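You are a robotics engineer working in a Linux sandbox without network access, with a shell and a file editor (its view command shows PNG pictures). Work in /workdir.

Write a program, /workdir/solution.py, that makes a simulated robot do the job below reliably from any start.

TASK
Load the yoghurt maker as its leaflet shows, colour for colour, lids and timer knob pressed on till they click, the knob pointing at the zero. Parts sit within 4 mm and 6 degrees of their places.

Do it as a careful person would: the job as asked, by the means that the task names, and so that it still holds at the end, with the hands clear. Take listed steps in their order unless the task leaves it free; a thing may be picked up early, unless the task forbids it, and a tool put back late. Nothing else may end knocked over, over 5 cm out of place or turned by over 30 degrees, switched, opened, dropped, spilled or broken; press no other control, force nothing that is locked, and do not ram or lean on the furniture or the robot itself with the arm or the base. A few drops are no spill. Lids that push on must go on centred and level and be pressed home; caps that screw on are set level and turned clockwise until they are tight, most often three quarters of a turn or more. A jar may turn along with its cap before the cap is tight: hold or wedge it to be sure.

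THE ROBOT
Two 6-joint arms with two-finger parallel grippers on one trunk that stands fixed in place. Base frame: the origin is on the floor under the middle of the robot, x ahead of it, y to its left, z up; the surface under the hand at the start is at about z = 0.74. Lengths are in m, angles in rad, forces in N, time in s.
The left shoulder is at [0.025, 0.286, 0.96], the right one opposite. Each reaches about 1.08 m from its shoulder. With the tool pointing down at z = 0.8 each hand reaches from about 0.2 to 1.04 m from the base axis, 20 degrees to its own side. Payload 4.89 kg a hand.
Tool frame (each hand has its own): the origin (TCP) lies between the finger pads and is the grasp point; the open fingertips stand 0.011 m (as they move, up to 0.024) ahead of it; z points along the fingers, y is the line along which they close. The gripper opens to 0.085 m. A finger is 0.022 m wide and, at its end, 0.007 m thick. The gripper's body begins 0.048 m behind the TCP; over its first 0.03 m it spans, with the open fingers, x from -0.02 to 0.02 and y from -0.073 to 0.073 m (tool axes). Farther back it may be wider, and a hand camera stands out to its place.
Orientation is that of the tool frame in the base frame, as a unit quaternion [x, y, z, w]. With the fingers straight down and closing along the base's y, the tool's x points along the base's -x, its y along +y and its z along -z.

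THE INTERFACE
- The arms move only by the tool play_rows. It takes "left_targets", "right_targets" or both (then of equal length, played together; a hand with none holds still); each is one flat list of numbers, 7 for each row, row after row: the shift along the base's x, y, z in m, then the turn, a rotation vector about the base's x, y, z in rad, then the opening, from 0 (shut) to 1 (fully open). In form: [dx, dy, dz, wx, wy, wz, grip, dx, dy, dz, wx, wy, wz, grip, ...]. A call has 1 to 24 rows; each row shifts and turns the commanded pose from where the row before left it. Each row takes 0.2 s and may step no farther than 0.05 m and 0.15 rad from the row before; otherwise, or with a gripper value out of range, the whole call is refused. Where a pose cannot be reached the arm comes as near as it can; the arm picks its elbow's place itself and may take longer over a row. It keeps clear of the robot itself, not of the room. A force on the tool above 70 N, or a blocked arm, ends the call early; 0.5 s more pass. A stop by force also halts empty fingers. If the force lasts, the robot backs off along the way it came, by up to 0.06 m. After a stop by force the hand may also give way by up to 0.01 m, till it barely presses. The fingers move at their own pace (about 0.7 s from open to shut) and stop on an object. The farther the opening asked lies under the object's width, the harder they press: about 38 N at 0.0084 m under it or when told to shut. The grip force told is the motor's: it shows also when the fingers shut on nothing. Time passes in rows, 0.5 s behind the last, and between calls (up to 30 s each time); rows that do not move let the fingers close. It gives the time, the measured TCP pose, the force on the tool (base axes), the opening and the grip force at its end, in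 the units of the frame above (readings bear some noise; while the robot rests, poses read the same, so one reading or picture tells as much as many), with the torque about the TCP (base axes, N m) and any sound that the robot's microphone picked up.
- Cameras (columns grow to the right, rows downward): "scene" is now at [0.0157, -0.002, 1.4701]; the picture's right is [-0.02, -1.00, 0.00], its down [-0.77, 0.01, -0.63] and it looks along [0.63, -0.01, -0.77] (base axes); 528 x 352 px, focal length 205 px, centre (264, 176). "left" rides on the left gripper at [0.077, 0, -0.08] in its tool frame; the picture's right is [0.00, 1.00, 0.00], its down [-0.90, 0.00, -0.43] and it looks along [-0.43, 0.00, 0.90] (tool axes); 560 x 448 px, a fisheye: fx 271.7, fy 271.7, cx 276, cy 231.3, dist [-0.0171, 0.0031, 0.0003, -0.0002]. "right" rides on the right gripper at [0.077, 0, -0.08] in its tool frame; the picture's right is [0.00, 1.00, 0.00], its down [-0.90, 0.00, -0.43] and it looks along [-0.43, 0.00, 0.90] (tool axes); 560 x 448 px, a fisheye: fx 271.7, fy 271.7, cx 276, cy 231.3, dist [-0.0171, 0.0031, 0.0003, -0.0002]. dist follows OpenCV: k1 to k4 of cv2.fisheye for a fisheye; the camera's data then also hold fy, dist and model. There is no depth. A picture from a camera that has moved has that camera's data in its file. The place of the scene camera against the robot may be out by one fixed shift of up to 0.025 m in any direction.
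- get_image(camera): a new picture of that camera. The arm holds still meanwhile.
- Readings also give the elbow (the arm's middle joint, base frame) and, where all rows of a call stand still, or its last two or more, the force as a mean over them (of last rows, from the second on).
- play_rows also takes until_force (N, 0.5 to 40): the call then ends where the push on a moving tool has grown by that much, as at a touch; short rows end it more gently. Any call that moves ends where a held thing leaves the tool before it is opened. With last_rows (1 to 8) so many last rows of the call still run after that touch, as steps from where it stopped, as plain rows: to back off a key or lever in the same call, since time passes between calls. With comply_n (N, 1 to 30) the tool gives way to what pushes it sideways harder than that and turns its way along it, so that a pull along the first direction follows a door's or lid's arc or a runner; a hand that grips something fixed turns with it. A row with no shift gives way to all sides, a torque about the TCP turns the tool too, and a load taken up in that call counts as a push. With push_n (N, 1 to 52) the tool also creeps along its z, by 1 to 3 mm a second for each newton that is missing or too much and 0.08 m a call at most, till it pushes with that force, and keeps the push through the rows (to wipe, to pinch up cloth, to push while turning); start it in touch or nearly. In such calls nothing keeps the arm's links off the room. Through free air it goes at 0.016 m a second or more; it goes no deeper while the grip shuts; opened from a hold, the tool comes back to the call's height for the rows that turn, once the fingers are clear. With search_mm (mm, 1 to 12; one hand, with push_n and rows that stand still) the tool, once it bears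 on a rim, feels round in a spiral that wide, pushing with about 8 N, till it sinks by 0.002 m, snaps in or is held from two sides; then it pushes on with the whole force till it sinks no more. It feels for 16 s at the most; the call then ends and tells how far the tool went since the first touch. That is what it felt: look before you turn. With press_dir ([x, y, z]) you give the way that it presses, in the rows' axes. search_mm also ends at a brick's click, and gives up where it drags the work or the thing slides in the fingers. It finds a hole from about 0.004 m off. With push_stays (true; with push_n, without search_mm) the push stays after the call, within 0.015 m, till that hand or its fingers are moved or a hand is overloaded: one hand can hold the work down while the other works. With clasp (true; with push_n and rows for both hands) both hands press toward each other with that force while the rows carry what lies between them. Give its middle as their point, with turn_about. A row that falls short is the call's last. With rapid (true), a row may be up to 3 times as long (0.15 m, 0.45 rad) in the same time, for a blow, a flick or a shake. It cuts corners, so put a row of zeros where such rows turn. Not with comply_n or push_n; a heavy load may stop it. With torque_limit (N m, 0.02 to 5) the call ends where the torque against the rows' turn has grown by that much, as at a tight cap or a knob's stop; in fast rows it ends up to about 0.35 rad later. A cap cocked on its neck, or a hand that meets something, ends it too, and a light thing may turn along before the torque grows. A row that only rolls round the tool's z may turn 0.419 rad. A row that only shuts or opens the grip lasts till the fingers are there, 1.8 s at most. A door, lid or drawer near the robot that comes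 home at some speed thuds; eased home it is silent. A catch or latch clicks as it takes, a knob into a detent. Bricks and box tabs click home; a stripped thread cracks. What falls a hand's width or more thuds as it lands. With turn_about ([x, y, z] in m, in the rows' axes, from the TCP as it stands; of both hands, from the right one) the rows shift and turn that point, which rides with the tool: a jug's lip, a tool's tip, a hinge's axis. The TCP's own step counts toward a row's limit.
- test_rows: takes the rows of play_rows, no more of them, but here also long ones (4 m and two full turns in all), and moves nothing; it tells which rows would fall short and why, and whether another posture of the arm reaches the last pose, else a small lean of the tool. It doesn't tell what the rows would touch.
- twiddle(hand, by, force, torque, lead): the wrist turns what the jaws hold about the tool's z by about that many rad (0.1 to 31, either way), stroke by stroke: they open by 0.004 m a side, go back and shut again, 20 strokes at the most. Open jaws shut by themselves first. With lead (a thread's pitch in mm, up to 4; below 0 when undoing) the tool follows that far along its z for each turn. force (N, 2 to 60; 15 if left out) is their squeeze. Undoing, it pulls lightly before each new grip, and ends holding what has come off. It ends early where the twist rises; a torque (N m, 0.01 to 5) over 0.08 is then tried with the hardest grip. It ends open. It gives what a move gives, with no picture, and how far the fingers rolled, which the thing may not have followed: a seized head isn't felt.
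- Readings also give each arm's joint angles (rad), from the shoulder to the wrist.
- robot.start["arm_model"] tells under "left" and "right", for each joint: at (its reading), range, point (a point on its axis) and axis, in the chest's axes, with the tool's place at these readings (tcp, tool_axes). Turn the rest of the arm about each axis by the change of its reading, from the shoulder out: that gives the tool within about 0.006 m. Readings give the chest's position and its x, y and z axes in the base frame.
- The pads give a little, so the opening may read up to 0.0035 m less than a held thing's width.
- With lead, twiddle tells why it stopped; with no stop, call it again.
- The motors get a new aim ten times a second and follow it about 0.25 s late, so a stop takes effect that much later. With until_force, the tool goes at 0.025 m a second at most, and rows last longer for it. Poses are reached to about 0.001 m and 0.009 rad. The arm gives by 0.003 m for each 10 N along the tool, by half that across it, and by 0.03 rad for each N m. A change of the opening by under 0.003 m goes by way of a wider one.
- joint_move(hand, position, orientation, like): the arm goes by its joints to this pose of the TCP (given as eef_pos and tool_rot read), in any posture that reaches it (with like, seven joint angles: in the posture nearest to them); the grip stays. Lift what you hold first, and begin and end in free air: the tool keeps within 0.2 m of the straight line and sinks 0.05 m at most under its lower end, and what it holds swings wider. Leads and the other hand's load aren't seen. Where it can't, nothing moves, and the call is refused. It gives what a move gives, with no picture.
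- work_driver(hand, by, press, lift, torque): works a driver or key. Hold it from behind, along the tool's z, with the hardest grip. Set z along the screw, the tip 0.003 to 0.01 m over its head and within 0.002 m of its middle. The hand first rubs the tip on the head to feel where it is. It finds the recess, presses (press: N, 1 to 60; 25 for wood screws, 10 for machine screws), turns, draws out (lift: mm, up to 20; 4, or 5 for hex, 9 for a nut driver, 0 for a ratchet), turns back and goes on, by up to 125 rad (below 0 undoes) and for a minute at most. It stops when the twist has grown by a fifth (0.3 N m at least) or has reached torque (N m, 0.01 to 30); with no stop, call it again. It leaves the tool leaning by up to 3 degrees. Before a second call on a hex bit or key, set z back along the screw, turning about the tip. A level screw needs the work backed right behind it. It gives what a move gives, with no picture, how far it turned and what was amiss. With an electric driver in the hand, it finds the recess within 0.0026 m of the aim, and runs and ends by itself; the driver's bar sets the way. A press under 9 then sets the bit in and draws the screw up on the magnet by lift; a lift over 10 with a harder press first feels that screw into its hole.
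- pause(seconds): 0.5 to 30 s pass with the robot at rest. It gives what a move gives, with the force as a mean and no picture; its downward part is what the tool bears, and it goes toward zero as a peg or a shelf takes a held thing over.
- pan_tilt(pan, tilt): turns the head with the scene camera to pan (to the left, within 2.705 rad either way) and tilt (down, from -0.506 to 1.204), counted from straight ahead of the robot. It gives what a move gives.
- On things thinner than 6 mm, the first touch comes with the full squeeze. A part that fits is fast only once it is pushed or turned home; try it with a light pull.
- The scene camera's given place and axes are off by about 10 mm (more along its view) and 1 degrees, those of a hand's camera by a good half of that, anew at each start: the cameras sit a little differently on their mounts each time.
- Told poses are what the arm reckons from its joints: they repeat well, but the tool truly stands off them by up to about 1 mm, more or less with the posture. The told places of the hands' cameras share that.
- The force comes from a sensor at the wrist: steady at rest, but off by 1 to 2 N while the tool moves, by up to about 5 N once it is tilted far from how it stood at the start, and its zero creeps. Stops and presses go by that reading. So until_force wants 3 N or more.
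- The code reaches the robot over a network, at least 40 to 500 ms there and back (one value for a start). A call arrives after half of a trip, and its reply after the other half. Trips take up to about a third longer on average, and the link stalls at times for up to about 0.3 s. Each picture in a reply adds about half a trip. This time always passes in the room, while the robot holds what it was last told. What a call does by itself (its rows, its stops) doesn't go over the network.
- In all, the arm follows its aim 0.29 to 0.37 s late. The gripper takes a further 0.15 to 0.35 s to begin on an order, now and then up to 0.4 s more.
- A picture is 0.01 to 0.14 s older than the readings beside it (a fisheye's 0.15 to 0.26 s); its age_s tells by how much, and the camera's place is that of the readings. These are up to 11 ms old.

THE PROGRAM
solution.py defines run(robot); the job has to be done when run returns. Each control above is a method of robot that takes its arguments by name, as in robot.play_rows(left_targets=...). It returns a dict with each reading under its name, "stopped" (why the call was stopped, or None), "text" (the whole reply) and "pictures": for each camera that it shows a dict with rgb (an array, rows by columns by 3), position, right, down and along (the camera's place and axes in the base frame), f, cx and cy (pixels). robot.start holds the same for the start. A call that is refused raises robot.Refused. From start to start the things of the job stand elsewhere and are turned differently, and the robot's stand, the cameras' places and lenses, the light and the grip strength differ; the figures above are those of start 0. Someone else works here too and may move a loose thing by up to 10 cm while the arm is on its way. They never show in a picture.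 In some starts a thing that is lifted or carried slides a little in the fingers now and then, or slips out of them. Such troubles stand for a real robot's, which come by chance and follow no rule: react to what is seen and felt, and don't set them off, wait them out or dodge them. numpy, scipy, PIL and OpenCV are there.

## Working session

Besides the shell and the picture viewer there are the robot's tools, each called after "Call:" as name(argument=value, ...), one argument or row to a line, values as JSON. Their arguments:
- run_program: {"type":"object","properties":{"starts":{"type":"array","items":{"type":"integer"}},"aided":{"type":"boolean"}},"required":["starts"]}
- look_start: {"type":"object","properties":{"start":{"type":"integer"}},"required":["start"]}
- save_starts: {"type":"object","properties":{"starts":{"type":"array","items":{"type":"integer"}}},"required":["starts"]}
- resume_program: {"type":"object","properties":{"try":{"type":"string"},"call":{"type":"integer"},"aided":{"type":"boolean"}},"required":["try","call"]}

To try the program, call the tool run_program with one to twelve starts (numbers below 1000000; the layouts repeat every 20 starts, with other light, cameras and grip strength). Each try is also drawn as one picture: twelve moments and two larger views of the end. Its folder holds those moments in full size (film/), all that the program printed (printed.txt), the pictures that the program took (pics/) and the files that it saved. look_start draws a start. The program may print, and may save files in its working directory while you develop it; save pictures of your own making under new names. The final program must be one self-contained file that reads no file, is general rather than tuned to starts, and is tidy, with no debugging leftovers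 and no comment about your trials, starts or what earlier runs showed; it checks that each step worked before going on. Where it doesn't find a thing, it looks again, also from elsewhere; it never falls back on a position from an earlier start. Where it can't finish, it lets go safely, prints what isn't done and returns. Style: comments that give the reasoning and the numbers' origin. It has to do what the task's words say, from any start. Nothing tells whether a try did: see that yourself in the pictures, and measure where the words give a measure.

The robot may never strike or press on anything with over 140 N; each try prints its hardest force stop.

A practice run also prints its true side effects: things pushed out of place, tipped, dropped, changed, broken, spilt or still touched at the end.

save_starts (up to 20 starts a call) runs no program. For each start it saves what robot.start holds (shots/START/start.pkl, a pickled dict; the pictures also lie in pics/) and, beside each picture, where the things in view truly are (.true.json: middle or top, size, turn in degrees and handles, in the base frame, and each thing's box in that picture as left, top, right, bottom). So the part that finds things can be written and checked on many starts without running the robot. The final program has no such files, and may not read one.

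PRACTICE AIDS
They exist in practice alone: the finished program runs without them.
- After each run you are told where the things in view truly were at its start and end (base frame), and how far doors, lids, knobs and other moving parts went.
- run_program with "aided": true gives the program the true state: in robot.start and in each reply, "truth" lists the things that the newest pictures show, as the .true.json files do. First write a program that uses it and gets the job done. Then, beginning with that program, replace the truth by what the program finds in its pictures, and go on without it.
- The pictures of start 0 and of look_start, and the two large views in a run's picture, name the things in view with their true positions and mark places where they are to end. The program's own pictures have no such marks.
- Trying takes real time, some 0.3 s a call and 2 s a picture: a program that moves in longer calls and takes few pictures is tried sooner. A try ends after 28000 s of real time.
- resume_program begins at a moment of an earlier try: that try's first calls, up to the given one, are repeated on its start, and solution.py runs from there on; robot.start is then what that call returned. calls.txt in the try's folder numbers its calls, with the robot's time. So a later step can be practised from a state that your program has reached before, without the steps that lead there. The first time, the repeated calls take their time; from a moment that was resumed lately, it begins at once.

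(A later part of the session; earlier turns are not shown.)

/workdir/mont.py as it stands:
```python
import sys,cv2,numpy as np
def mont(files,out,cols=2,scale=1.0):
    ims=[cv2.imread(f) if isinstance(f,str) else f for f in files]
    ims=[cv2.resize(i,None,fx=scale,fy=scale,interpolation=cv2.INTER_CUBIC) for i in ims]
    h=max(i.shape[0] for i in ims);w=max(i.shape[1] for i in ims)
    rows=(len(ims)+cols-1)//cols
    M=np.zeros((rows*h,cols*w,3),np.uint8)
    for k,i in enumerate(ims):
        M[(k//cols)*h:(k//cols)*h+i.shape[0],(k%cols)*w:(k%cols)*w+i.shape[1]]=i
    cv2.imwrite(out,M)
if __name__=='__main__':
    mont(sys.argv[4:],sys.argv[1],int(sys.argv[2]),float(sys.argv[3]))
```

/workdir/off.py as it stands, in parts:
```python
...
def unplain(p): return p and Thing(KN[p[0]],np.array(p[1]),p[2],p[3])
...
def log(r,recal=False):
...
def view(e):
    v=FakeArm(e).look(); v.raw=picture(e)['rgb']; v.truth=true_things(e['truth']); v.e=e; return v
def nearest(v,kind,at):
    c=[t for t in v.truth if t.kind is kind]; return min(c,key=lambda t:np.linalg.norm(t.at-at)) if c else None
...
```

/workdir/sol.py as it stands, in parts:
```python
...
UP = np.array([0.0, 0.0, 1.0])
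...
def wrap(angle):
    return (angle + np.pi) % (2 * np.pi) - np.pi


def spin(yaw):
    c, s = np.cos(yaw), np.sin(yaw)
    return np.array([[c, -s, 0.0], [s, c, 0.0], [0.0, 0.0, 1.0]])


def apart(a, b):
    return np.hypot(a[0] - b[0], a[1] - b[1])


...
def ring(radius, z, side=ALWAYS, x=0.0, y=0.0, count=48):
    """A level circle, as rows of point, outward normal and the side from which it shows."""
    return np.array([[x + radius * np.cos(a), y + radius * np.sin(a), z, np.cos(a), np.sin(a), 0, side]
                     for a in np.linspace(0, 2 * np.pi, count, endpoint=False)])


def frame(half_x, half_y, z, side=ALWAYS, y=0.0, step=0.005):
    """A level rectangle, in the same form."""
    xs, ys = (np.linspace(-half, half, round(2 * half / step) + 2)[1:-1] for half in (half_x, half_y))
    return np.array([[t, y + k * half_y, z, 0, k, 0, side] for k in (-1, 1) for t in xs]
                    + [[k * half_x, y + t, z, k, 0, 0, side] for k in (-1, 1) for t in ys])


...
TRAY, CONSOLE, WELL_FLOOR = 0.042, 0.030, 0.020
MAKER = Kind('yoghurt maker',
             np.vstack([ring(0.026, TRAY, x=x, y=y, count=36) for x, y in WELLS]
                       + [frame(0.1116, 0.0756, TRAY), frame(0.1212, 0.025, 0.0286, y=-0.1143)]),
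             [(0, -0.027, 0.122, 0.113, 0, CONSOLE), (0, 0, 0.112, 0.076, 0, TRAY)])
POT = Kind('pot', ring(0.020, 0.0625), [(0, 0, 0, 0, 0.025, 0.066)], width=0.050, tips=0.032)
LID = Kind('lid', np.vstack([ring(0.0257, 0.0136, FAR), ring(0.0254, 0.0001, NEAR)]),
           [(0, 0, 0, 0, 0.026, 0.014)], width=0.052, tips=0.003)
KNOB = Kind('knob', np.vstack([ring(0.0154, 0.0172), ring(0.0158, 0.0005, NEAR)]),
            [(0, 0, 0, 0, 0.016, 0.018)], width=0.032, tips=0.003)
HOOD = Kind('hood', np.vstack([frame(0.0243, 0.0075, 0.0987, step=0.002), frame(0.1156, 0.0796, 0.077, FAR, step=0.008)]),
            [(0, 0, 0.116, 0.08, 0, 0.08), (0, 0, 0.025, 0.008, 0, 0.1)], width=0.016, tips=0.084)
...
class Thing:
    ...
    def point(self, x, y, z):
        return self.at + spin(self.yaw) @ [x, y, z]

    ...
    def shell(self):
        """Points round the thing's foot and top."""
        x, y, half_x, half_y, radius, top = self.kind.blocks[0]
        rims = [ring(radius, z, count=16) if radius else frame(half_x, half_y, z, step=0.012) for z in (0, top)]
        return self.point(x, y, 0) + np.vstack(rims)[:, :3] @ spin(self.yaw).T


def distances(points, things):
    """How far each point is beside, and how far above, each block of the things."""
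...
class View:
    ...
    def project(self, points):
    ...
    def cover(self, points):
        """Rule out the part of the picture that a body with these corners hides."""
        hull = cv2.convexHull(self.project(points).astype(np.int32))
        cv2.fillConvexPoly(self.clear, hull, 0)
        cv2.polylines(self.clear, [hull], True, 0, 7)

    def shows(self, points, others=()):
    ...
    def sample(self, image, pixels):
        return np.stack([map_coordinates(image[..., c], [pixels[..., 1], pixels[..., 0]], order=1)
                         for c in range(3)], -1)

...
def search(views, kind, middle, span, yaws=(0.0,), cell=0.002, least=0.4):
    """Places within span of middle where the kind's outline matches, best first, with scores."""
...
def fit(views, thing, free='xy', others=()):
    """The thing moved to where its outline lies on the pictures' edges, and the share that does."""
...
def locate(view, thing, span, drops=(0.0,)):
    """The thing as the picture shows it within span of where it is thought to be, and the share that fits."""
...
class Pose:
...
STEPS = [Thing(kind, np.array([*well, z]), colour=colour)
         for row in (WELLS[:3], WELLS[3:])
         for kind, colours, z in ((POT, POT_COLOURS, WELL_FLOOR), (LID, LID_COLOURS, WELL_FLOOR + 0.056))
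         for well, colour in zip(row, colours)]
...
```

```bash
cd /workdir && cat devtail.py build.py off.py ev1.py && ls runs
```

```text
# ======================= development wrapper =======================
import pickle, traceback, time as _time, sys as _sys
KINDS={'yoghurt pot':POT,'pot lid':LID,'timer knob':KNOB,'clear hood':HOOD,'yoghurt maker':MAKER}
def true_things(truth):
    out=[]
    for t in (truth['things'] if isinstance(truth,dict) else truth or []):
        for n,k in KINDS.items():
            if t['name'].endswith(n) and 'centre' in t:
                yaw=np.radians(t['yaw'])+(np.pi if k is KNOB else 0); c=np.array(t['centre'],float)
                at=c-[0,0,t['size'][2]/2]
                if k is MAKER: at=np.array([*(c+spin(yaw)@[0,0.027,0])[:2],TABLE])
                th=Thing(k,at,yaw,t['name'].split()[0] if k in(POT,LID) else ''); object.__setattr__(th,'tilt',t.get('tilt',0)); out.append(th)
    return out
def plain(t): return t and (t.kind.name,t.at.tolist(),float(t.yaw),t.colour)
LEAFLET=True
class Spy:
    Refused=Exception
    def __init__(s,robot): s.r=robot; s.start=robot.start; s.n=0; s.log=[]; s.truth=true_things(robot.start.get('truth')); s.known={}; s.job=None; s.Refused=robot.Refused; s.calls=[]
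    def __getattr__(s,name):
        def call(**kw):
            r=getattr(s.r,name)(**kw); s.n+=1
            f=_sys._getframe(1); stack=[]
            while f: stack.append(f.f_code.co_name); f=f.f_back
            stack=[x for x in stack if x not in('call','play','follow','move','look','work','run','<module>','<listcomp>')][:3]
            if name=='get_image':
                s.truth=true_things(r.get('truth')); arm=s.job.active
                if 'survey' in stack: s.calls+=[f'   # odd {t} {t.at.round(3)} tilt {t.tilt}' for t in s.truth if t.tilt>4 or (t.at[2]>0.743 and not any(x.kind is t.kind and np.linalg.norm(s.job.place_of(x).at-t.at)<0.004 for x in s.job.done))]
                s.log.append(dict(n=s.n,cam=kw['camera'],stack=stack,truth=r.get('truth'),mount=arm and arm.mount,pose=arm and (arm.pose.at,arm.pose.yaw,arm.pose.lean),gap=arm and arm.reading('finger_gap'),
                    load=plain(arm and arm.carried()),maker=plain(s.job.maker),done=[STEPS.index(x) for x in s.job.done],loose=[plain(t) for t in s.job.loose]))
            elif name=='play_rows':
                h='left' if 'left_targets' in kw else 'right'
                heard=[l for l in r['text'].split('\n') if 'heard' in l]
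                s.calls.append(f"{s.n} {h[0]} {'/'.join(stack)} rows={len(kw[h+'_targets'])//7} {[(k,v) for k,v in kw.items() if 'targets' not in k]} pos={r[h+'_eef_pos']} F={r[h+'_wrist_force']} gap={r[h+'_finger_gap']} {r[h+'_grasp_force']} {r['stopped'] or ''} {heard or ''}")
            return r
        return call
def near(spy,thing):
    c=[t for t in spy.truth if t.kind is thing.kind]
    return min(c,key=lambda t:np.linalg.norm(t.at-thing.at)) if c else None
def diff(a,b): return f'{np.round((a.at-b.at)*1000,1)}'+(f' {np.degrees(wrap(2*(a.yaw-b.yaw))/2 if a.kind is HOOD else wrap(a.yaw-b.yaw)):.1f}deg' if a.kind in(HOOD,KNOB,MAKER) else '')
class Dev(Job):
    def note(s,*a): s.robot.calls.append('   # '+' '.join(map(str,a)))
    def look_from(s,*a):
        v=super().look_from(*a); v.truth=s.robot.truth; return v
    def begin(s):
        super().begin()
        if LEAFLET:
            a=s.active; p=Pose(s.maker.point(0,0.1,0.24),s.maker.yaw+np.pi/2,0.55)
            while a.posture(p)[0]<0.02: p=replace(p,at=p.at+0.01*(a.base-p.at)*[1,1,0])
            a.travel(p,s.things()); a.look()
    def recover(s):
        s.note('RECOVER'); super().recover()
    def do(s,step):
        s.note('=====',STEPS.index(step),step); return super().do(step)
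#CHEAT
    def recognise(s,views):
        out=[]; placed=[s.place_of(x) for x in s.done]
        for v in views:
            for t in v.truth:
                if t.kind is not MAKER and t.at[2]<0.745 and not any(o.kind is t.kind and apart(o.at,t.at)<0.01 for o in out): out.append(replace(t,at=np.array([*t.at[:2],TABLE])))
        s.note('survey',len(out)); return out
    def refind(s,view,thing,span=0.012):
        t=near(s.robot,thing)
        try: e=super().refind(view,thing,span)
        except Trouble: e=None
        s.note('refind',thing,'prior-true',t and diff(thing,t),'est-true',e and t and diff(e,t),'tilt',t and t.tilt)
        if t is None: return e or thing
        if apart(t.at,thing.at)>span+0.002: raise Trouble('moved (truth)')
        if e is None or apart(e.at,t.at)>0.0025:
            s.note('VISION FAIL'); return replace(thing,at=np.array([*t.at[:2],thing.at[2]]),yaw=thing.yaw+wrap(2*(t.yaw-thing.yaw))/2 if t.kind is HOOD else t.yaw)
        return e
    def check_maker(s,view):
        m=s.maker; t=near(s.robot,m)
        try: super().check_maker(view)
        except Trouble: s.note('VISION FAIL maker')
        s.note('maker change',diff(s.maker,m),'est-true',t and diff(s.maker,t))
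        if t and apart(s.maker.at,t.at)>0.0025: s.note('VISION FAIL maker off'); s.maker=m if apart(m.at,t.at)<0.002 else t
#ENDCHEAT
def run(robot):
    spy=Spy(robot); job=spy.job=Dev(spy); t0=_time.time()
    try: job.work()
    except Exception: print(traceback.format_exc()[-900:])
    print('done',len(job.done),'calls',spy.n,'pics',len(spy.log),'fails',sum('FAIL' in c for c in spy.calls),'wall',round(_time.time()-t0),'cpu',round(_time.process_time()))
    pickle.dump(spy.log,open('log.pkl','wb')); open('trace.txt','w').write('\n'.join(spy.calls))
import sys,re
s=open('sol.py').read(); m=sys.argv[1]
if m!='final':
    t=open('devtail.py').read()
    if m=='log': t=re.sub(r'#CHEAT.*?#ENDCHEAT\n','',t,flags=re.S)
    s+=t
open('solution.py','w').write(s)
import json,glob,pickle,os,sys
_src=open('/workdir/sol.py').read(); exec(_src)
_t=open('/workdir/devtail.py').read(); exec(_t[:_t.index('class Spy')])
exec(_t[_t.index('def diff'):_t.index('class Dev')])
from mont import mont
KN={k.name:k for k in (POT,LID,KNOB,HOOD,MAKER)}
def unplain(p): return p and Thing(KN[p[0]],np.array(p[1]),p[2],p[3])
def rundir(r): a,b=str(r).split('.'); return f'/workdir/runs/{int(a):03d}_start{b}'
def log(r,recal=False):
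    L=pickle.load(open(rundir(r)+'/log.pkl','rb'))
    F=sorted([f for f in glob.glob(rundir(r)+'/pics/*.png') if not os.path.basename(f).startswith('000')],key=lambda f:int(os.path.basename(f).split('_')[0])); assert len(F)==len(L),(len(F),len(L))
    for e,f in zip(L,F): e['file']=f[:-4]; e['run']=r
    # calibration pictures get the mount found later
    for side in('left','right'):
        ms=[e['mount'] for e in L if e['cam']==side and e['mount'] is not None and np.any(e['mount'])]
        for e in L:
            if e['cam']==side and ms: e['mount']=ms[-1]
    if recal:
        mk=unplain([e for e in L if 'survey' in e['stack']][0]['maker'])
        for side in('left','right'):
            V=[view(dict(e,mount=np.zeros(6))) for e in L if e['cam']==side and 'begin' in e['stack']]
            m,_=calibrate(V,mk)
            for e in L:
                if e['cam']==side: e['mount']=m
    return L
def picture(e):
    f=e['file']; d=json.load(open(f+'.json')); d['rgb']=cv2.imread(f+'.png')[...,::-1].copy(); return d
class FakeArm(Arm):
    def __init__(s,e): s.e=e; s.side=e['cam']; s.mount=e['mount']; s.robot=s; s.load=None
    def get_image(s,camera): return {'pictures':{camera:picture(s.e)}}
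    pose=property(lambda s:Pose(*s.e['pose']))
    def reading(s,n): return s.e['gap']
def view(e):
    v=FakeArm(e).look(); v.raw=picture(e)['rgb']; v.truth=true_things(e['truth']); v.e=e; return v
def nearest(v,kind,at):
    c=[t for t in v.truth if t.kind is kind]; return min(c,key=lambda t:np.linalg.norm(t.at-at)) if c else None
def crop(v,centre,half,scale,curves=(),mask=True):
    u0,v0=(v.project(np.array(centre))-half).astype(int)
    M=np.array([[scale,0,-(u0-0.5)*scale-0.5],[0,scale,-(v0-0.5)*scale-0.5]],float)
    n=int(2*half*scale); im=cv2.warpAffine(v.raw[...,::-1].copy(),M,(n,n),flags=cv2.INTER_CUBIC)
    if mask:
        m=cv2.warpAffine(v.clear,M,(n,n),flags=cv2.INTER_NEAREST); im[cv2.morphologyEx(m,cv2.MORPH_GRADIENT,np.ones((2,2)))>0]=(255,255,0)
    for P,col in curves:
        for q in (v.project(P) if P.shape[1]==3 else P)@M[:,:2].T+M[:,2]: cv2.circle(im,tuple(np.rint(q*16).astype(int)),16,col,-1,cv2.LINE_AA,4)
    return im
from off import *
import collections
from multiprocessing import Pool
def one(r):
    rng=np.random.default_rng(0); out=[]
    for e in log(r):
        if e['stack'][0] not in('pick','insert'): continue
        p=Pose(*e['pose']); T=[t for t in true_things(e['truth']) if t.kind is not MAKER]
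        if e['load']: kind=unplain(e['load']).kind; ph='held'
        elif e['stack'][0]=='insert': kind=STEPS[e['done'][-1]].kind; ph='after'
        else:
            t=min(map(unplain,e['loose']),key=lambda t:apart(t.at,p.at)); kind=t.kind; ph='hover' if p.at[2]>0.88 else 'grasp'
        C=[t for t in T if t.kind is kind and apart(t.at,p.at)<0.02]
        v=view(e)
        if not C:
            out.append((kind.name,ph+'-absent',np.zeros(3),locate(v,t,0.008)[1],0,0,r,e['n'])); continue
        t=C[0]
        if ph=='held': prior=unplain(e['load']); f,sh=locate(v,prior,0.007,(0,0.004,0.008,0.012))
        else: f,sh=locate(v,replace(t,at=t.at+[*rng.uniform(-.003,.003,2),0]),0.008)
        a=0;st=0
        if kind is KNOB: y,st=pointer(v,f); a=np.degrees(wrap(y-t.yaw))
        if kind is HOOD: a=np.degrees(wrap(2*(f.yaw-t.yaw))/2)
        out.append((kind.name,ph,(f.at-t.at)@spin(p.yaw)*1000,sh,a,st,r,e['n']))
        if ph in('hover','grasp'):
            g=replace(t,at=t.at+spin(p.yaw)@[-0.045,0.0,0])
            if min(apart(g.at,o.at) for o in T if o is not t)>0.05 and kind is not HOOD: out.append((kind.name,ph+'-empty',np.zeros(3),locate(v,g,0.008)[1],0,0,r,e['n']))
    return out
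if __name__=='__main__':
    cv2.setNumThreads(1)
    O=sum(Pool(2).map(one,sys.argv[1:]),[]); G=collections.defaultdict(list)
    for o in O: G[o[:2]].append(o)
    np.set_printoptions(precision=1,suppress=True)
    for k in sorted(G):
        g=G[k]; D=np.array([o[2] for o in g]); S=np.array([o[3] for o in g]); A=np.array([o[4] for o in g]); w=g[np.abs(D).max(1).argmax()]; l=g[S.argmin()]
        if '-' in k[1]: print(k,len(g),'share max %.2f'%S.max(),g[S.argmax()][6:]); continue
        print(k,len(g),'mean',D.mean(0),'sd',D.std(0),'max',np.abs(D).max(0),w[6:],'share min %.2f med %.2f'%(S.min(),np.median(S)),l[6:],('ang %.1f±%.1f max %.1f'%(A.mean(),A.std(),np.abs(A).max())) if A.any() else '', 'red %.2f'%min(o[5] for o in g) if k[0]=='knob' else '')
002_start1
003_start18
004_start16
005_start3
006_start18
007_start38
008_start18
011_start4
012_start0
012_start1
012_start11
012_start16
012_start18
012_start19
012_start7
012_start9
```

```bash
cd /workdir && cat mont.py && python3 -c "
from off import *
for r in ['12.7']:
    L=log(r)
    S=[e for e in L if 'survey' in e['stack']]
    print(r,len(S),[e['file'] for e in S][:2])
    ims=[cv2.imread(e['file']+'.png') for e in S[:8]]
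    ims=[cv2.resize(i,None,fx=0.75,fy=0.75,interpolation=cv2.INTER_AREA) for i in ims]
    cv2.imwrite('v/sv.png',np.vstack([np.hstack(ims[:4]),np.hstack(ims[4:])]))
"
```

```text
import sys,cv2,numpy as np
def mont(files,out,cols=2,scale=1.0):
    ims=[cv2.imread(f) if isinstance(f,str) else f for f in files]
    ims=[cv2.resize(i,None,fx=scale,fy=scale,interpolation=cv2.INTER_CUBIC) for i in ims]
    h=max(i.shape[0] for i in ims);w=max(i.shape[1] for i in ims)
    rows=(len(ims)+cols-1)//cols
    M=np.zeros((rows*h,cols*w,3),np.uint8)
    for k,i in enumerate(ims):
        M[(k//cols)*h:(k//cols)*h+i.shape[0],(k%cols)*w:(k%cols)*w+i.shape[1]]=i
    cv2.imwrite(out,M)
if __name__=='__main__':
    mont(sys.argv[4:],sys.argv[1],int(sys.argv[2]),float(sys.argv[3]))
12.7 8 ['/workdir/runs/012_start7/pics/057_right', '/workdir/runs/012_start7/pics/059_right']
```

View /workdir/v/sv.png

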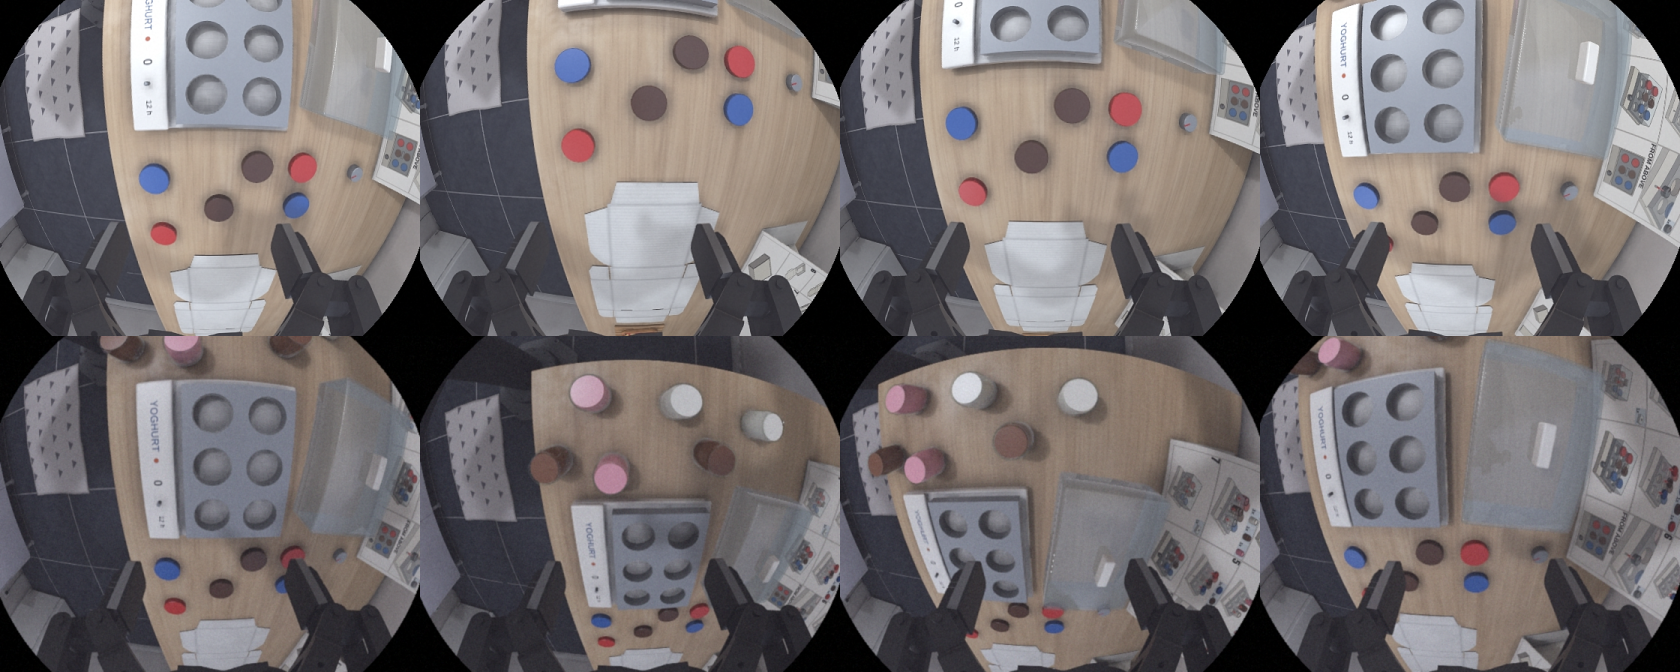

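```bash
cd /workdir && cat > ev2.py <<'EOF'
from off import *
import time
from multiprocessing import Pool
def surveys(r):
    L=log(r); S=[e for e in L if 'survey' in e['stack']]
    for i in range(0,len(S)-7,8): yield S[i:i+8]
def truth_of(V):
    out=[]
    for v in V:
        for t in v.truth:
            if t.kind is not MAKER and t.at[2]<0.745 and not any(o.kind is t.kind and apart(o.at,t.at)<0.01 for o in out): out.append(t)
    return out
def one(r):
    txt=''
    for S in surveys(r):
        V=[view(e) for e in S]; mk=unplain(S[0]['maker']); T=truth_of(V)
        txt+=f'{r} done {len(S[0]["done"])} n {len(T)}\n'
        for kind in (POT,LID,KNOB,HOOD):
            t0=time.time()
            yaws=np.radians(np.arange(0,180,3)) if kind is HOOD else (0.0,)
            F=search(V,kind,mk.point(0,0.06,0),0.4,yaws,0.003 if kind is HOOD else 0.002,0.15)
            F=[(s,t) for s,t in F if distances(t.at[None],[mk])[0].min()>0.01][:14]
            tr,fa=[],[]
            for s,t in F:
                f,sh=fit(V,t,'xyr' if kind is HOOD else 'xy')
                m=[x for x in T if x.kind is kind and apart(x.at,f.at)<0.005]
                if m: tr.append((s,sh,apart(m[0].at,f.at)*1000))
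                else:
                    o=min(T,key=lambda x:apart(x.at,f.at))
                    fa.append((s,sh,o.kind.name if apart(o.at,f.at)<0.03 else '-'))
            n=sum(x.kind is kind for x in T)
            txt+=f'  {kind.name} {len(tr)}/{n} {time.time()-t0:.1f}s true '+' '.join('%.2f/%.2f/%.1f'%x for x in tr)+' | false '+' '.join('%.2f/%.2f/%s'%x for x in fa[:3])+'\n'
    return txt
if __name__=='__main__':
    cv2.setNumThreads(1)
    for t in Pool(2).map(one,sys.argv[1:]): print(t,end='')
EOF
python3 ev2.py 12.0 12.1 12.7 12.9 12.11 12.16 12.18 12.19 11.4
```

```text
12.0 done 0 n 14
  pot 6/6 0.7s true 0.95/0.91/2.6 0.95/0.91/2.7 0.87/0.82/1.7 0.80/0.95/2.5 0.64/0.70/2.2 0.64/0.99/2.4 | false 0.39/0.38/- 0.36/0.22/pot 0.36/0.31/-
  lid 6/6 1.1s true 0.80/0.77/0.8 0.78/0.75/0.7 0.71/0.67/1.3 0.70/0.66/0.6 0.66/0.71/0.8 0.66/0.69/0.6 | false 0.56/0.34/pot 0.52/0.33/pot 0.48/0.24/pot
  knob 1/1 1.1s true 0.51/0.79/0.6 | false 0.32/0.25/lid 0.32/0.16/lid 0.31/0.23/lid
  hood 1/1 1.7s true 0.68/0.72/1.2 | false 0.25/0.21/- 0.21/0.24/- 0.20/0.16/-
12.0 done 12 n 2
  pot 0/0 0.7s true  | false 0.39/0.38/- 0.37/0.29/- 0.34/0.36/-
  lid 0/0 1.0s true  | false 0.28/0.23/knob 0.23/0.16/- 0.21/0.31/-
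  knob 1/1 0.9s true 0.55/0.77/1.3 | false 0.21/0.26/- 0.18/0.21/- 0.18/0.20/-
  hood 1/1 1.7s true 0.70/0.70/1.3 | false 0.25/0.12/- 0.21/0.28/- 0.20/0.20/-
12.1 done 0 n 14
  pot 6/6 0.6s true 0.96/0.90/0.8 0.94/0.93/0.9 0.93/0.99/0.2 0.83/0.93/0.8 0.75/0.87/0.7 0.62/0.72/0.4 | false 0.38/0.39/- 0.35/0.36/- 0.28/0.31/-
  lid 6/6 1.0s true 0.80/0.93/1.1 0.79/0.92/0.8 0.75/0.96/1.2 0.72/0.99/1.2 0.68/0.99/1.2 0.64/0.99/1.7 | false 0.54/0.30/pot 0.52/0.29/pot 0.41/0.33/pot
  knob 1/1 1.0s true 0.46/0.76/1.2 | false 0.32/0.20/lid 0.31/0.18/lid 0.31/0.20/lid
  hood 1/1 1.8s true 0.64/0.80/1.0 | false 0.23/0.19/- 0.21/0.21/pot 0.21/0.30/-
12.7 done 0 n 14
  pot 6/6 0.7s true 0.95/0.94/1.2 0.92/0.98/1.0 0.92/1.00/1.0 0.92/0.89/1.2 0.74/0.89/1.8 0.61/0.70/1.2 | false 0.38/0.38/- 0.35/0.37/- 0.30/0.25/-
  lid 6/6 1.1s true 0.80/0.90/0.4 0.74/0.91/0.5 0.74/0.92/0.8 0.71/0.90/0.5 0.66/0.95/0.6 0.65/0.91/1.4 | false 0.54/0.41/pot 0.49/0.28/pot 0.37/0.30/pot
  knob 1/1 1.1s true 0.52/0.90/1.4 | false 0.31/0.22/lid 0.31/0.24/lid 0.31/0.20/lid
  hood 1/1 1.7s true 0.59/0.75/1.3 | false 0.26/0.14/- 0.22/0.15/- 0.20/0.19/-
12.9 done 0 n 14
  pot 6/6 0.7s true 0.96/0.96/0.9 0.96/0.92/0.6 0.91/0.93/1.0 0.91/0.94/1.1 0.78/0.86/1.1 0.77/0.93/0.5 | false 0.37/0.27/- 0.37/0.39/- 0.33/0.25/-
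  lid 6/6 1.1s true 0.80/0.88/0.4 0.79/0.96/0.5 0.78/0.96/0.9 0.76/0.94/0.8 0.68/0.93/0.8 0.65/0.99/0.8 | false 0.55/0.33/pot 0.51/0.35/pot 0.45/0.23/pot
  knob 1/1 1.0s true 0.38/0.67/0.7 | false 0.32/0.21/lid 0.32/0.18/lid 0.31/0.23/lid
  hood 1/1 1.7s true 0.63/0.84/0.7 | false 0.28/0.27/- 0.24/0.17/- 0.21/0.15/-
12.11 done 0 n 14
  pot 6/6 0.7s true 0.95/0.93/1.8 0.93/0.96/1.9 0.91/0.88/1.3 0.90/0.92/2.1 0.68/0.87/1.1 0.66/0.79/1.6 | false 0.41/0.40/- 0.39/0.23/- 0.38/0.37/-
  lid 6/6 1.0s true 0.82/0.89/1.1 0.78/0.88/0.3 0.74/0.90/1.6 0.73/0.92/1.4 0.67/0.96/1.1 0.65/0.97/1.1 | false 0.59/0.35/pot 0.43/0.28/pot 0.43/0.30/pot
  knob 1/1 1.0s true 0.60/0.97/0.4 | false 0.32/0.18/lid 0.32/0.19/lid 0.32/0.28/pot
  hood 1/1 1.9s true 0.61/0.78/1.4 | false 0.27/0.15/- 0.22/0.25/- 0.20/0.15/-
12.11 done 0 n 14
  pot 6/6 0.6s true 0.95/0.85/2.1 0.91/0.72/1.8 0.90/0.64/1.8 0.87/0.58/2.4 0.67/0.78/2.7 0.65/0.70/1.3 | false 0.39/0.35/- 0.39/0.20/- 0.36/0.27/-
  lid 6/6 0.8s true 0.82/0.81/0.9 0.76/0.78/0.2 0.74/0.87/1.2 0.72/0.91/1.1 0.66/0.87/0.9 0.62/0.84/0.8 | false 0.56/0.39/pot 0.45/0.23/pot 0.42/0.35/pot
  knob 1/1 0.8s true 0.58/0.89/0.1 | false 0.33/0.23/pot 0.33/0.19/lid 0.31/0.22/lid
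  hood 1/1 1.8s true 0.56/0.62/1.0 | false 0.26/0.21/- 0.23/0.22/- 0.22/0.18/-
12.11 done 0 n 14
  pot 6/6 0.6s true 0.95/0.91/1.8 0.93/0.92/1.3 0.91/0.88/1.4 0.91/0.92/2.0 0.66/0.89/1.7 0.64/0.90/0.9 | false 0.41/0.37/- 0.39/0.23/- 0.36/0.31/-
  lid 6/6 0.9s true 0.82/0.84/1.0 0.78/0.85/0.1 0.74/0.87/1.4 0.73/0.93/1.3 0.67/0.98/1.2 0.65/0.96/1.0 | false 0.59/0.37/pot 0.45/0.31/pot 0.43/0.23/pot
  knob 1/1 1.0s true 0.59/0.98/0.4 | false 0.34/0.28/pot 0.32/0.18/lid 0.32/0.20/lid
  hood 1/1 1.9s true 0.61/0.75/1.0 | false 0.26/0.20/- 0.23/0.23/- 0.21/0.20/-
12.16 done 0 n 14
  pot 6/6 0.7s true 0.94/0.94/1.2 0.93/0.97/0.4 0.90/1.00/1.1 0.78/0.95/0.4 0.75/1.00/0.7 0.73/0.87/1.0 | false 0.35/0.23/- 0.33/0.20/- 0.33/0.29/-
  lid 6/6 1.0s true 0.77/0.91/0.8 0.75/0.91/0.8 0.72/0.95/0.6 0.69/1.00/0.5 0.63/0.88/0.6 0.62/0.95/1.1 | false 0.46/0.25/pot 0.46/0.24/pot 0.44/0.28/pot
  knob 1/1 1.1s true 0.44/0.76/0.7 | false 0.31/0.19/lid 0.31/0.21/lid 0.30/0.18/lid
  hood 1/1 1.6s true 0.63/0.78/1.0 | false 0.25/0.18/- 0.22/0.12/- 0.18/0.33/-
12.18 done 0 n 14
  pot 6/6 0.7s true 0.91/0.92/0.5 0.89/0.85/0.8 0.89/0.81/0.8 0.77/0.85/0.9 0.75/1.00/0.7 0.59/0.73/0.6 | false 0.38/0.26/- 0.37/0.23/- 0.29/0.33/-
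  lid 6/6 1.0s true 0.81/0.90/0.4 0.79/0.91/0.7 0.76/0.86/0.4 0.75/0.93/0.3 0.66/0.93/0.4 0.61/0.87/0.5 | false 0.50/0.32/pot 0.47/0.16/pot 0.44/0.33/pot
  knob 1/1 1.0s true 0.59/0.92/0.6 | false 0.31/0.18/lid 0.31/0.19/lid 0.30/0.25/lid
  hood 1/1 1.9s true 0.61/0.73/0.3 | false 0.30/0.22/- 0.25/0.13/- 0.23/0.15/-
12.18 done 6 n 8
  pot 3/3 0.6s true 0.88/0.77/1.1 0.87/0.83/1.0 0.76/0.86/1.1 | false 0.38/0.32/- 0.36/0.27/- 0.29/0.33/-
  lid 3/3 0.9s true 0.75/0.93/0.4 0.75/0.79/0.7 0.59/0.81/0.6 | false 0.51/0.32/pot 0.45/0.27/pot 0.41/0.23/pot
  knob 1/1 1.0s true 0.57/0.90/0.7 | false 0.30/0.26/lid 0.29/0.23/lid 0.29/0.18/pot
  hood 1/1 1.7s true 0.60/0.71/0.2 | false 0.31/0.23/- 0.22/0.21/- 0.22/0.19/-
12.18 done 7 n 7
  pot 2/2 0.6s true 0.89/0.80/0.8 0.64/0.78/0.5 | false 0.38/0.29/- 0.36/0.29/- 0.29/0.33/-
  lid 3/3 0.9s true 0.75/0.79/0.7 0.75/0.92/0.4 0.58/0.82/0.6 | false 0.49/0.28/pot 0.34/0.27/pot 0.29/0.24/knob
  knob 1/1 1.0s true 0.57/0.91/0.7 | false 0.30/0.21/lid 0.29/0.22/lid 0.29/0.21/pot
  hood 1/1 1.8s true 0.60/0.68/0.3 | false 0.33/0.23/- 0.22/0.25/- 0.22/0.13/-
12.19 done 0 n 14
  pot 6/6 0.6s true 0.94/0.91/1.7 0.90/0.93/1.5 0.90/1.00/1.4 0.89/0.85/1.2 0.75/0.84/1.9 0.66/0.78/1.3 | false 0.38/0.34/- 0.38/0.34/- 0.29/0.25/-
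  lid 6/6 1.0s true 0.81/0.93/0.1 0.78/0.95/1.0 0.78/0.81/0.7 0.75/0.96/0.7 0.66/0.90/0.9 0.59/0.88/0.5 | false 0.57/0.33/pot 0.45/0.23/pot 0.44/0.35/pot
  knob 1/1 1.1s true 0.53/0.88/0.4 | false 0.32/0.22/lid 0.32/0.19/lid 0.31/0.24/lid
  hood 1/1 1.8s true 0.67/0.75/0.6 | false 0.29/0.21/- 0.21/0.21/- 0.20/0.13/-
11.4 done 0 n 14
  pot 6/6 0.7s true 0.94/0.65/1.2 0.87/0.66/0.3 0.80/0.88/0.3 0.72/0.52/1.2 0.68/0.81/0.9 0.66/0.59/1.7 | false 0.37/0.28/- 0.35/0.30/- 0.31/0.24/-
  lid 6/6 1.0s true 0.78/0.71/0.9 0.72/0.84/0.7 0.71/0.82/1.7 0.71/0.91/0.6 0.63/0.91/0.7 0.61/0.82/0.4 | false 0.57/0.26/pot 0.50/0.29/pot 0.46/0.33/pot
  knob 1/1 1.0s true 0.50/0.87/1.1 | false 0.33/0.17/pot 0.31/0.19/lid 0.30/0.22/lid
  hood 1/1 1.9s true 0.63/0.71/0.5 | false 0.26/0.18/- 0.19/0.19/- 0.19/0.28/-
```

```bash
cd /workdir && cat > ev3.py <<'EOF'
from ev2 import *
def cols(v,P,others):
    ok=v.shows(P,others)
    if ok.mean()<0.6: return None
    return np.median(v.sample(v.rgb,v.project(P[ok])),0)
def one(r):
    txt=''
    S=next(surveys(r)); V=[view(e) for e in S]; mk=unplain(S[0]['maker']); T=truth_of(V)
    ims=[]
    for t in sorted(T,key=lambda t:(t.kind.name,t.colour)):
        if t.kind not in(POT,LID): continue
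        row=[]
        for v in V:
            z=0.0625 if t.kind is POT else 0.0136
            P=t.at+np.vstack([ring(r_,z,count=12) for r_ in (0.005,0.01,0.015)])[:,:3]
            c=cols(v,P,[o for o in T if o is not t])
            tr=cols(v,mk.at+frame(0.104,0.068,TRAY+0.001,step=0.02)[:,:3]@spin(mk.yaw).T,[o for o in T])
            if c is None or apart(v.at,t.at)>0.3: row.append(np.zeros((12,12,3)))
            else: row.append(np.tile(c,(12,12,1)))
        ims.append(np.hstack(row))
    return np.pad(np.vstack(ims),((2,2),(3,3),(0,0)))
if __name__=='__main__':
    cv2.setNumThreads(1)
    I=Pool(2).map(one,sys.argv[1:])
    cv2.imwrite('v/c.png',cv2.resize((np.hstack(I)[...,::-1]*255).astype(np.uint8),None,fx=1.6,fy=2,interpolation=cv2.INTER_NEAREST))
EOF
python3 ev3.py 12.0 12.1 12.7 12.9 12.11 12.16 12.18 12.19 11.4
```

```text
(no output)
```

View /workdir/v/c.png

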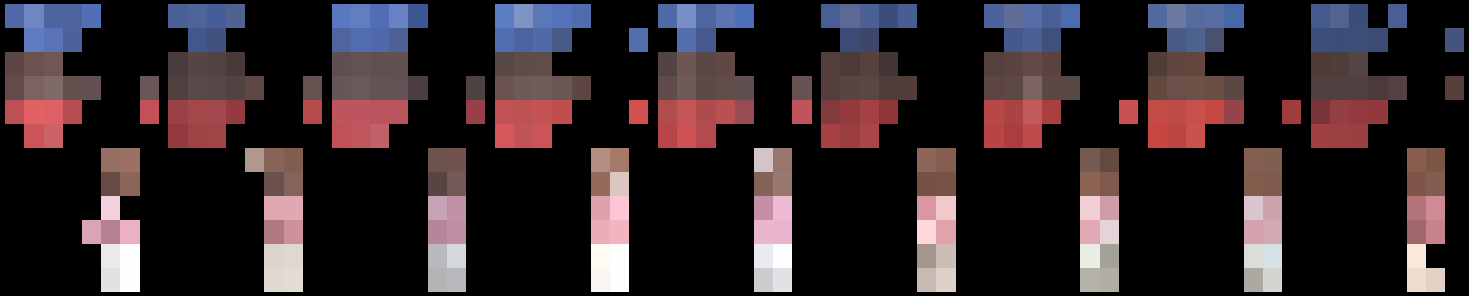

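```bash
cd /workdir && cat > ev3.py <<'EOF'
from ev2 import *
def white(views,mk):
    P=mk.at+frame(0.11,0.018,CONSOLE,y=-0.114,step=0.006)[:,:3]@spin(mk.yaw).T
    return P
def skin(t):
    if t.kind is POT: return np.vstack([ring(0.022,z,count=24) for z in (0.015,0.025,0.035,0.045)])
    return np.vstack([ring(r_,0.0136,count=12) for r_ in (0.006,0.012,0.018)])
def one(r):
    out=[]
    for S in surveys(r):
        V=[view(e) for e in S]; mk=unplain(S[0]['maker']); T=truth_of(V)
        W={}
        for side in('left','right'):
            P=white(V,mk); 
            W[side]=np.median(np.vstack([v.sample(v.rgb,v.project(P[v.shows(P)])) for v in V if v.e['cam']==side]),0)
        for t in T:
            if t.kind not in(POT,LID): continue
            oth=[o for o in T if o is not t]+[mk]
            C=[];C2=[]
            for v in V:
                R=skin(t); P=t.at+R[:,:3]; s=v.at-P; s/=np.linalg.norm(s,axis=1)[:,None]
                ok=v.shows(P,oth)
                if t.kind is POT: ok&=(s*R[:,3:6]).sum(1)>0.25
                C.append(v.sample(v.rgb,v.project(P[ok]))/W[v.e['cam']])
                if t.kind is POT:
                    P=t.at+np.vstack([ring(r_,0.0625,count=12) for r_ in (0.005,0.01,0.015)])[:,:3]
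                    C2.append(v.sample(v.rgb,v.project(P[v.shows(P,oth)]))/W[v.e['cam']])
            C=np.vstack(C); f=np.median(np.log(C[:,[0,2]]/C[:,[1]]),0) if len(C) else np.zeros(2)
            g=np.zeros(3)
            if C2:
                C2=np.vstack(C2); d=C2[np.argsort(C2.sum(1))[:max(1,len(C2)//2)]]; g=np.r_[np.median(np.log(d[:,[0,2]]/d[:,[1]]),0),np.median(d[:,1])]
            out.append((t.kind.name,t.colour,len(C),*f,np.median(C[:,1]),*g,r))
        print(r,{k:np.log(w[[0,2]]/w[1]).round(2) for k,w in W.items()},{k:w[1].round(2) for k,w in W.items()})
    return out
if __name__=='__main__':
    cv2.setNumThreads(1)
    O=sum(Pool(2).map(one,sys.argv[1:]),[])
    np.set_printoptions(precision=2,suppress=True)
    for k in sorted(set(o[:2] for o in O)):
        A=np.array([o[2:-1] for o in O if o[:2]==k]); print(k,len(A),'\n  mean',A.mean(0),'\n  min ',A.min(0),'\n  max ',A.max(0))
EOF
python3 ev3.py 12.0 12.1 12.7 12.9 12.11 12.16 12.18 12.19 11.4
```

```text
12.7 {'left': array([-0.  ,  0.04], dtype=float32), 'right': array([-0.02,  0.02], dtype=float32)} {'left': np.float32(0.72), 'right': np.float32(0.96)}
12.9 {'left': array([ 0.02, -0.02], dtype=float32), 'right': array([ 0.  , -0.01], dtype=float32)} {'left': np.float32(0.97), 'right': np.float32(0.99)}
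12.11 {'left': array([-0.  ,  0.03], dtype=float32), 'right': array([ 0.02, -0.01], dtype=float32)} {'left': np.float32(0.91), 'right': np.float32(0.89)}
12.11 {'left': array([-0.  ,  0.03], dtype=float32), 'right': array([ 0.02, -0.01], dtype=float32)} {'left': np.float32(0.89), 'right': np.float32(0.86)}
12.11 {'left': array([-0.01,  0.03], dtype=float32), 'right': array([ 0.02, -0.01], dtype=float32)} {'left': np.float32(0.91), 'right': np.float32(0.88)}
12.16 {'left': array([ 0.06, -0.02], dtype=float32), 'right': array([ 0.04, -0.01], dtype=float32)} {'left': np.float32(0.79), 'right': np.float32(0.81)}
12.0 {'left': array([0.01, 0.03], dtype=float32), 'right': array([ 0.04, -0.01], dtype=float32)} {'left': np.float32(0.89), 'right': np.float32(0.88)}
12.0 {'left': array([0.02, 0.02], dtype=float32), 'right': array([ 0.03, -0.  ], dtype=float32)} {'left': np.float32(0.87), 'right': np.float32(0.94)}
12.1 {'left': array([ 0.03, -0.02], dtype=float32), 'right': array([0.01, 0.  ], dtype=float32)} {'left': np.float32(0.85), 'right': np.float32(0.76)}
12.18 {'left': array([ 0.01, -0.03], dtype=float32), 'right': array([ 0.06, -0.02], dtype=float32)} {'left': np.float32(0.79), 'right': np.float32(0.78)}
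12.18 {'left': array([ 0.01, -0.03], dtype=float32), 'right': array([ 0.06, -0.03], dtype=float32)} {'left': np.float32(0.71), 'right': np.float32(0.73)}
12.18 {'left': array([ 0.02, -0.03], dtype=float32), 'right': array([ 0.06, -0.02], dtype=float32)} {'left': np.float32(0.72), 'right': np.float32(0.76)}
12.19 {'left': array([-0.01, -0.01], dtype=float32), 'right': array([ 0.07, -0.08], dtype=float32)} {'left': np.float32(0.82), 'right': np.float32(0.89)}
11.4 {'left': array([ 0.09, -0.04], dtype=float32), 'right': array([ 0.02, -0.01], dtype=float32)} {'left': np.float32(0.78), 'right': np.float32(0.73)}
('lid', 'blue') 24 
  mean [222.5   -0.29   0.46   0.46   0.     0.     0.  ] 
  min  [180.    -0.32   0.44   0.37   0.     0.     0.  ] 
  max  [255.    -0.25   0.48   0.53   0.     0.     0.  ]
('lid', 'brown') 24 
  mean [274.62   0.23  -0.02   0.34   0.     0.     0.  ] 
  min  [180.     0.19  -0.04   0.3    0.     0.     0.  ] 
  max  [288.     0.26  -0.     0.4    0.     0.     0.  ]
('lid', 'red') 24 
  mean [236.92   0.87   0.04   0.34   0.     0.     0.  ] 
  min  [180.     0.81   0.02   0.29   0.     0.     0.  ] 
  max  [288.     0.95   0.06   0.39   0.     0.     0.  ]
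('pot', 'brown') 24 
  mean [54.67  0.24 -0.1   0.33  0.3  -0.12  0.44] 
  min  [25.    0.2  -0.14  0.29  0.24 -0.15  0.34] 
  max  [159.     0.29  -0.07   0.41   0.33  -0.06   0.53]
('pot', 'pink') 23 
  mean [47.78  0.33  0.04  0.45  0.29  0.09  0.71] 
  min  [20.    0.3   0.01  0.4   0.23  0.07  0.52] 
  max  [81.    0.37  0.06  0.53  0.35  0.11  0.85]
('pot', 'white') 24 
  mean [41.38  0.05 -0.06  0.63  0.   -0.02  0.96] 
  min  [14.    0.01 -0.1   0.53 -0.01 -0.03  0.75] 
  max  [93.    0.09 -0.04  0.8   0.02 -0.01  1.15]
```

```bash
cd /workdir && cat > ev4.py <<'EOF'
from off import *
import collections
from multiprocessing import Pool
def one(r):
    out=[]
    for e in log(r):
        if e['stack'][0]!='insert' or not e['load']: continue
        p=Pose(*e['pose']); v=view(e); held=unplain(e['load']); mk=unplain(e['maker'])
        t=nearest(v,held.kind,held.at); tm=nearest(v,MAKER,mk.at)
        if t is None or tm is None: continue
        drops=(0,0.004,0.008,0.012)
        fr='zr' if held.kind is HOOD else 'z'
        a,sa=max((fit([v],replace(held,at=held.at-d*UP),fr) for d in drops),key=lambda x:x[1])
        b,sb=locate(v,held,0.007,drops)
        if held.kind is not HOOD: v.cover(a.shell())
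        placed=[replace(STEPS[i],at=mk.point(*STEPS[i].at),yaw=mk.yaw+STEPS[i].yaw) for i in e['done']]
        m,sm=fit([v],mk,'xyr',placed+[unplain(x) for x in e['loose']])
        step=STEPS[len(e['done'])]; S=spin(p.yaw)
        em=(m.point(*step.at)-tm.point(*step.at))@S*1000; e0=(mk.point(*step.at)-tm.point(*step.at))@S*1000
        out.append((held.kind.name,(a.at-t.at)@S*1000,sa,(b.at-t.at)@S*1000,sb,em,sm,e0,np.degrees(wrap(m.yaw-tm.yaw)),(held.at-t.at)[2]*1000,r,e['n']))
    return out
if __name__=='__main__':
    cv2.setNumThreads(1)
    O=sum(Pool(2).map(one,sys.argv[1:]),[]); np.set_printoptions(precision=1,suppress=True)
    st=lambda D:f'{D.mean(0)}±{D.std(0)} max {np.abs(D).max(0)}'
    for k in('pot','lid','knob','hood'):
        g=[o for o in O if o[0]==k]; A,SA,B,SB,M,SM,M0,Y,SL=[np.array([o[i] for o in g]) for i in range(1,10)]
        print(k,len(g),'\n z-only',st(A),'share min %.2f'%SA.min(),'\n free',st(B),'share min %.2f'%SB.min(),'gain max %.2f'%(SB-SA).max(),'\n maker',st(M[:,:2]),'share min %.2f'%SM.min(),'yaw',st(Y),'\n maker prior',st(M0[:,:2]),'\n rel z-only',st((A-M)[:,:2]),'\n rel free',st((B-M)[:,:2]),'\n rel z-only,prior',st((A-M0)[:,:2]),'\n slides',np.sort(SL)[-6:])
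EOF
python3 ev4.py 12.0 12.1 12.7 12.9 12.11 12.16 12.18 12.19
```

```text
pot 51 
 z-only [ 0.3 -0.  -0.4]±[0.6 0.4 0.5] max [1.6 1.  1.4] share min 0.33 
 free [ 1.4  0.3 -1.1]±[1.9 0.6 1.2] max [4.5 1.9 3.7] share min 0.60 gain max 0.38 
 maker [-0.2  0.1]±[0.8 0.7] max [2.7 1.8] share min 0.52 yaw 0.08216976805919977±0.20538814878110045 max 0.8123201786466305 
 maker prior [-0.2  0. ]±[0.7 0.7] max [1.7 2.1] 
 rel z-only [ 0.5 -0.1]±[0.9 0.6] max [2.2 1.5] 
 rel free [1.6 0.2]±[1.7 0.5] max [5.2 1.3] 
 rel z-only,prior [ 0.5 -0. ]±[0.7 0.7] max [2.  1.8] 
 slides [0.4 0.6 5.5 5.6 6.  7.5]
lid 45 
 z-only [-0.4  0.1  0.3]±[0.5 0.4 0.5] max [1.3 0.8 1.2] share min 0.72 
 free [-0.2  0.3  0. ]±[0.4 0.4 0.4] max [1.2 1.3 0.8] share min 0.85 gain max 0.19 
 maker [-0.1  0.1]±[0.6 0.7] max [1.7 1.5] share min 0.48 yaw 0.094918069833035±0.20366387044752776 max 0.6066030453384667 
 maker prior [-0.  0.]±[0.8 0.6] max [2.3 1.2] 
 rel z-only [-0.2 -0. ]±[0.6 0.7] max [1.4 1.9] 
 rel free [-0.   0.2]±[0.6 0.5] max [1.4 1.6] 
 rel z-only,prior [-0.3  0. ]±[0.8 0.7] max [2.7 1.3] 
 slides [0.4 0.4 0.5 0.6 0.6 0.9]
knob 7 
 z-only [0.1 0.  0.4]±[0.2 0.3 0.7] max [0.3 0.5 1.4] share min 0.62 
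 free [-0.   0.3  0.4]±[0.2 0.3 0.3] max [0.4 0.6 0.7] share min 0.63 gain max 0.07 
 maker [-0.1  0.2]±[0.6 0.4] max [0.8 1.1] share min 0.81 yaw 0.047998023852536764±0.16290456360877856 max 0.3951363896545673 
 maker prior [-0.1 -0. ]±[0.6 0.8] max [1.  1.2] 
 rel z-only [ 0.1 -0.2]±[0.7 0.6] max [1.1 1.4] 
 rel free [0.1 0.1]±[0.4 0.5] max [0.7 1. ] 
 rel z-only,prior [0.2 0. ]±[0.6 1. ] max [1.1 1.5] 
 slides [0.  0.1 0.1 0.3 0.4 0.5]
hood 7 
 z-only [-0.2  0.  -0.9]±[0.5 0.3 1.4] max [0.9 0.4 4.1] share min 0.51 
 free [ 0.   0.4 -1.3]±[1.4 1.1 1.3] max [3.4 2.2 3. ] share min 0.70 gain max 0.25 
 maker [-0.3  0.2]±[0.3 0.5] max [0.8 0.9] share min 0.48 yaw -0.0027854253264774425±0.11053304797629859 max 0.22156041015990138 
 maker prior [-0.1  0.2]±[0.3 0.5] max [0.6 0.8] 
 rel z-only [ 0.1 -0.2]±[0.7 0.5] max [1.3 0.8] 
 rel free [0.3 0.2]±[1.4 1.3] max [3.6 2.5] 
 rel z-only,prior [-0.1 -0.2]±[0.5 0.4] max [0.8 0.9] 
 slides [-0.5  0.   0.   0.1  0.1  0.4]
```

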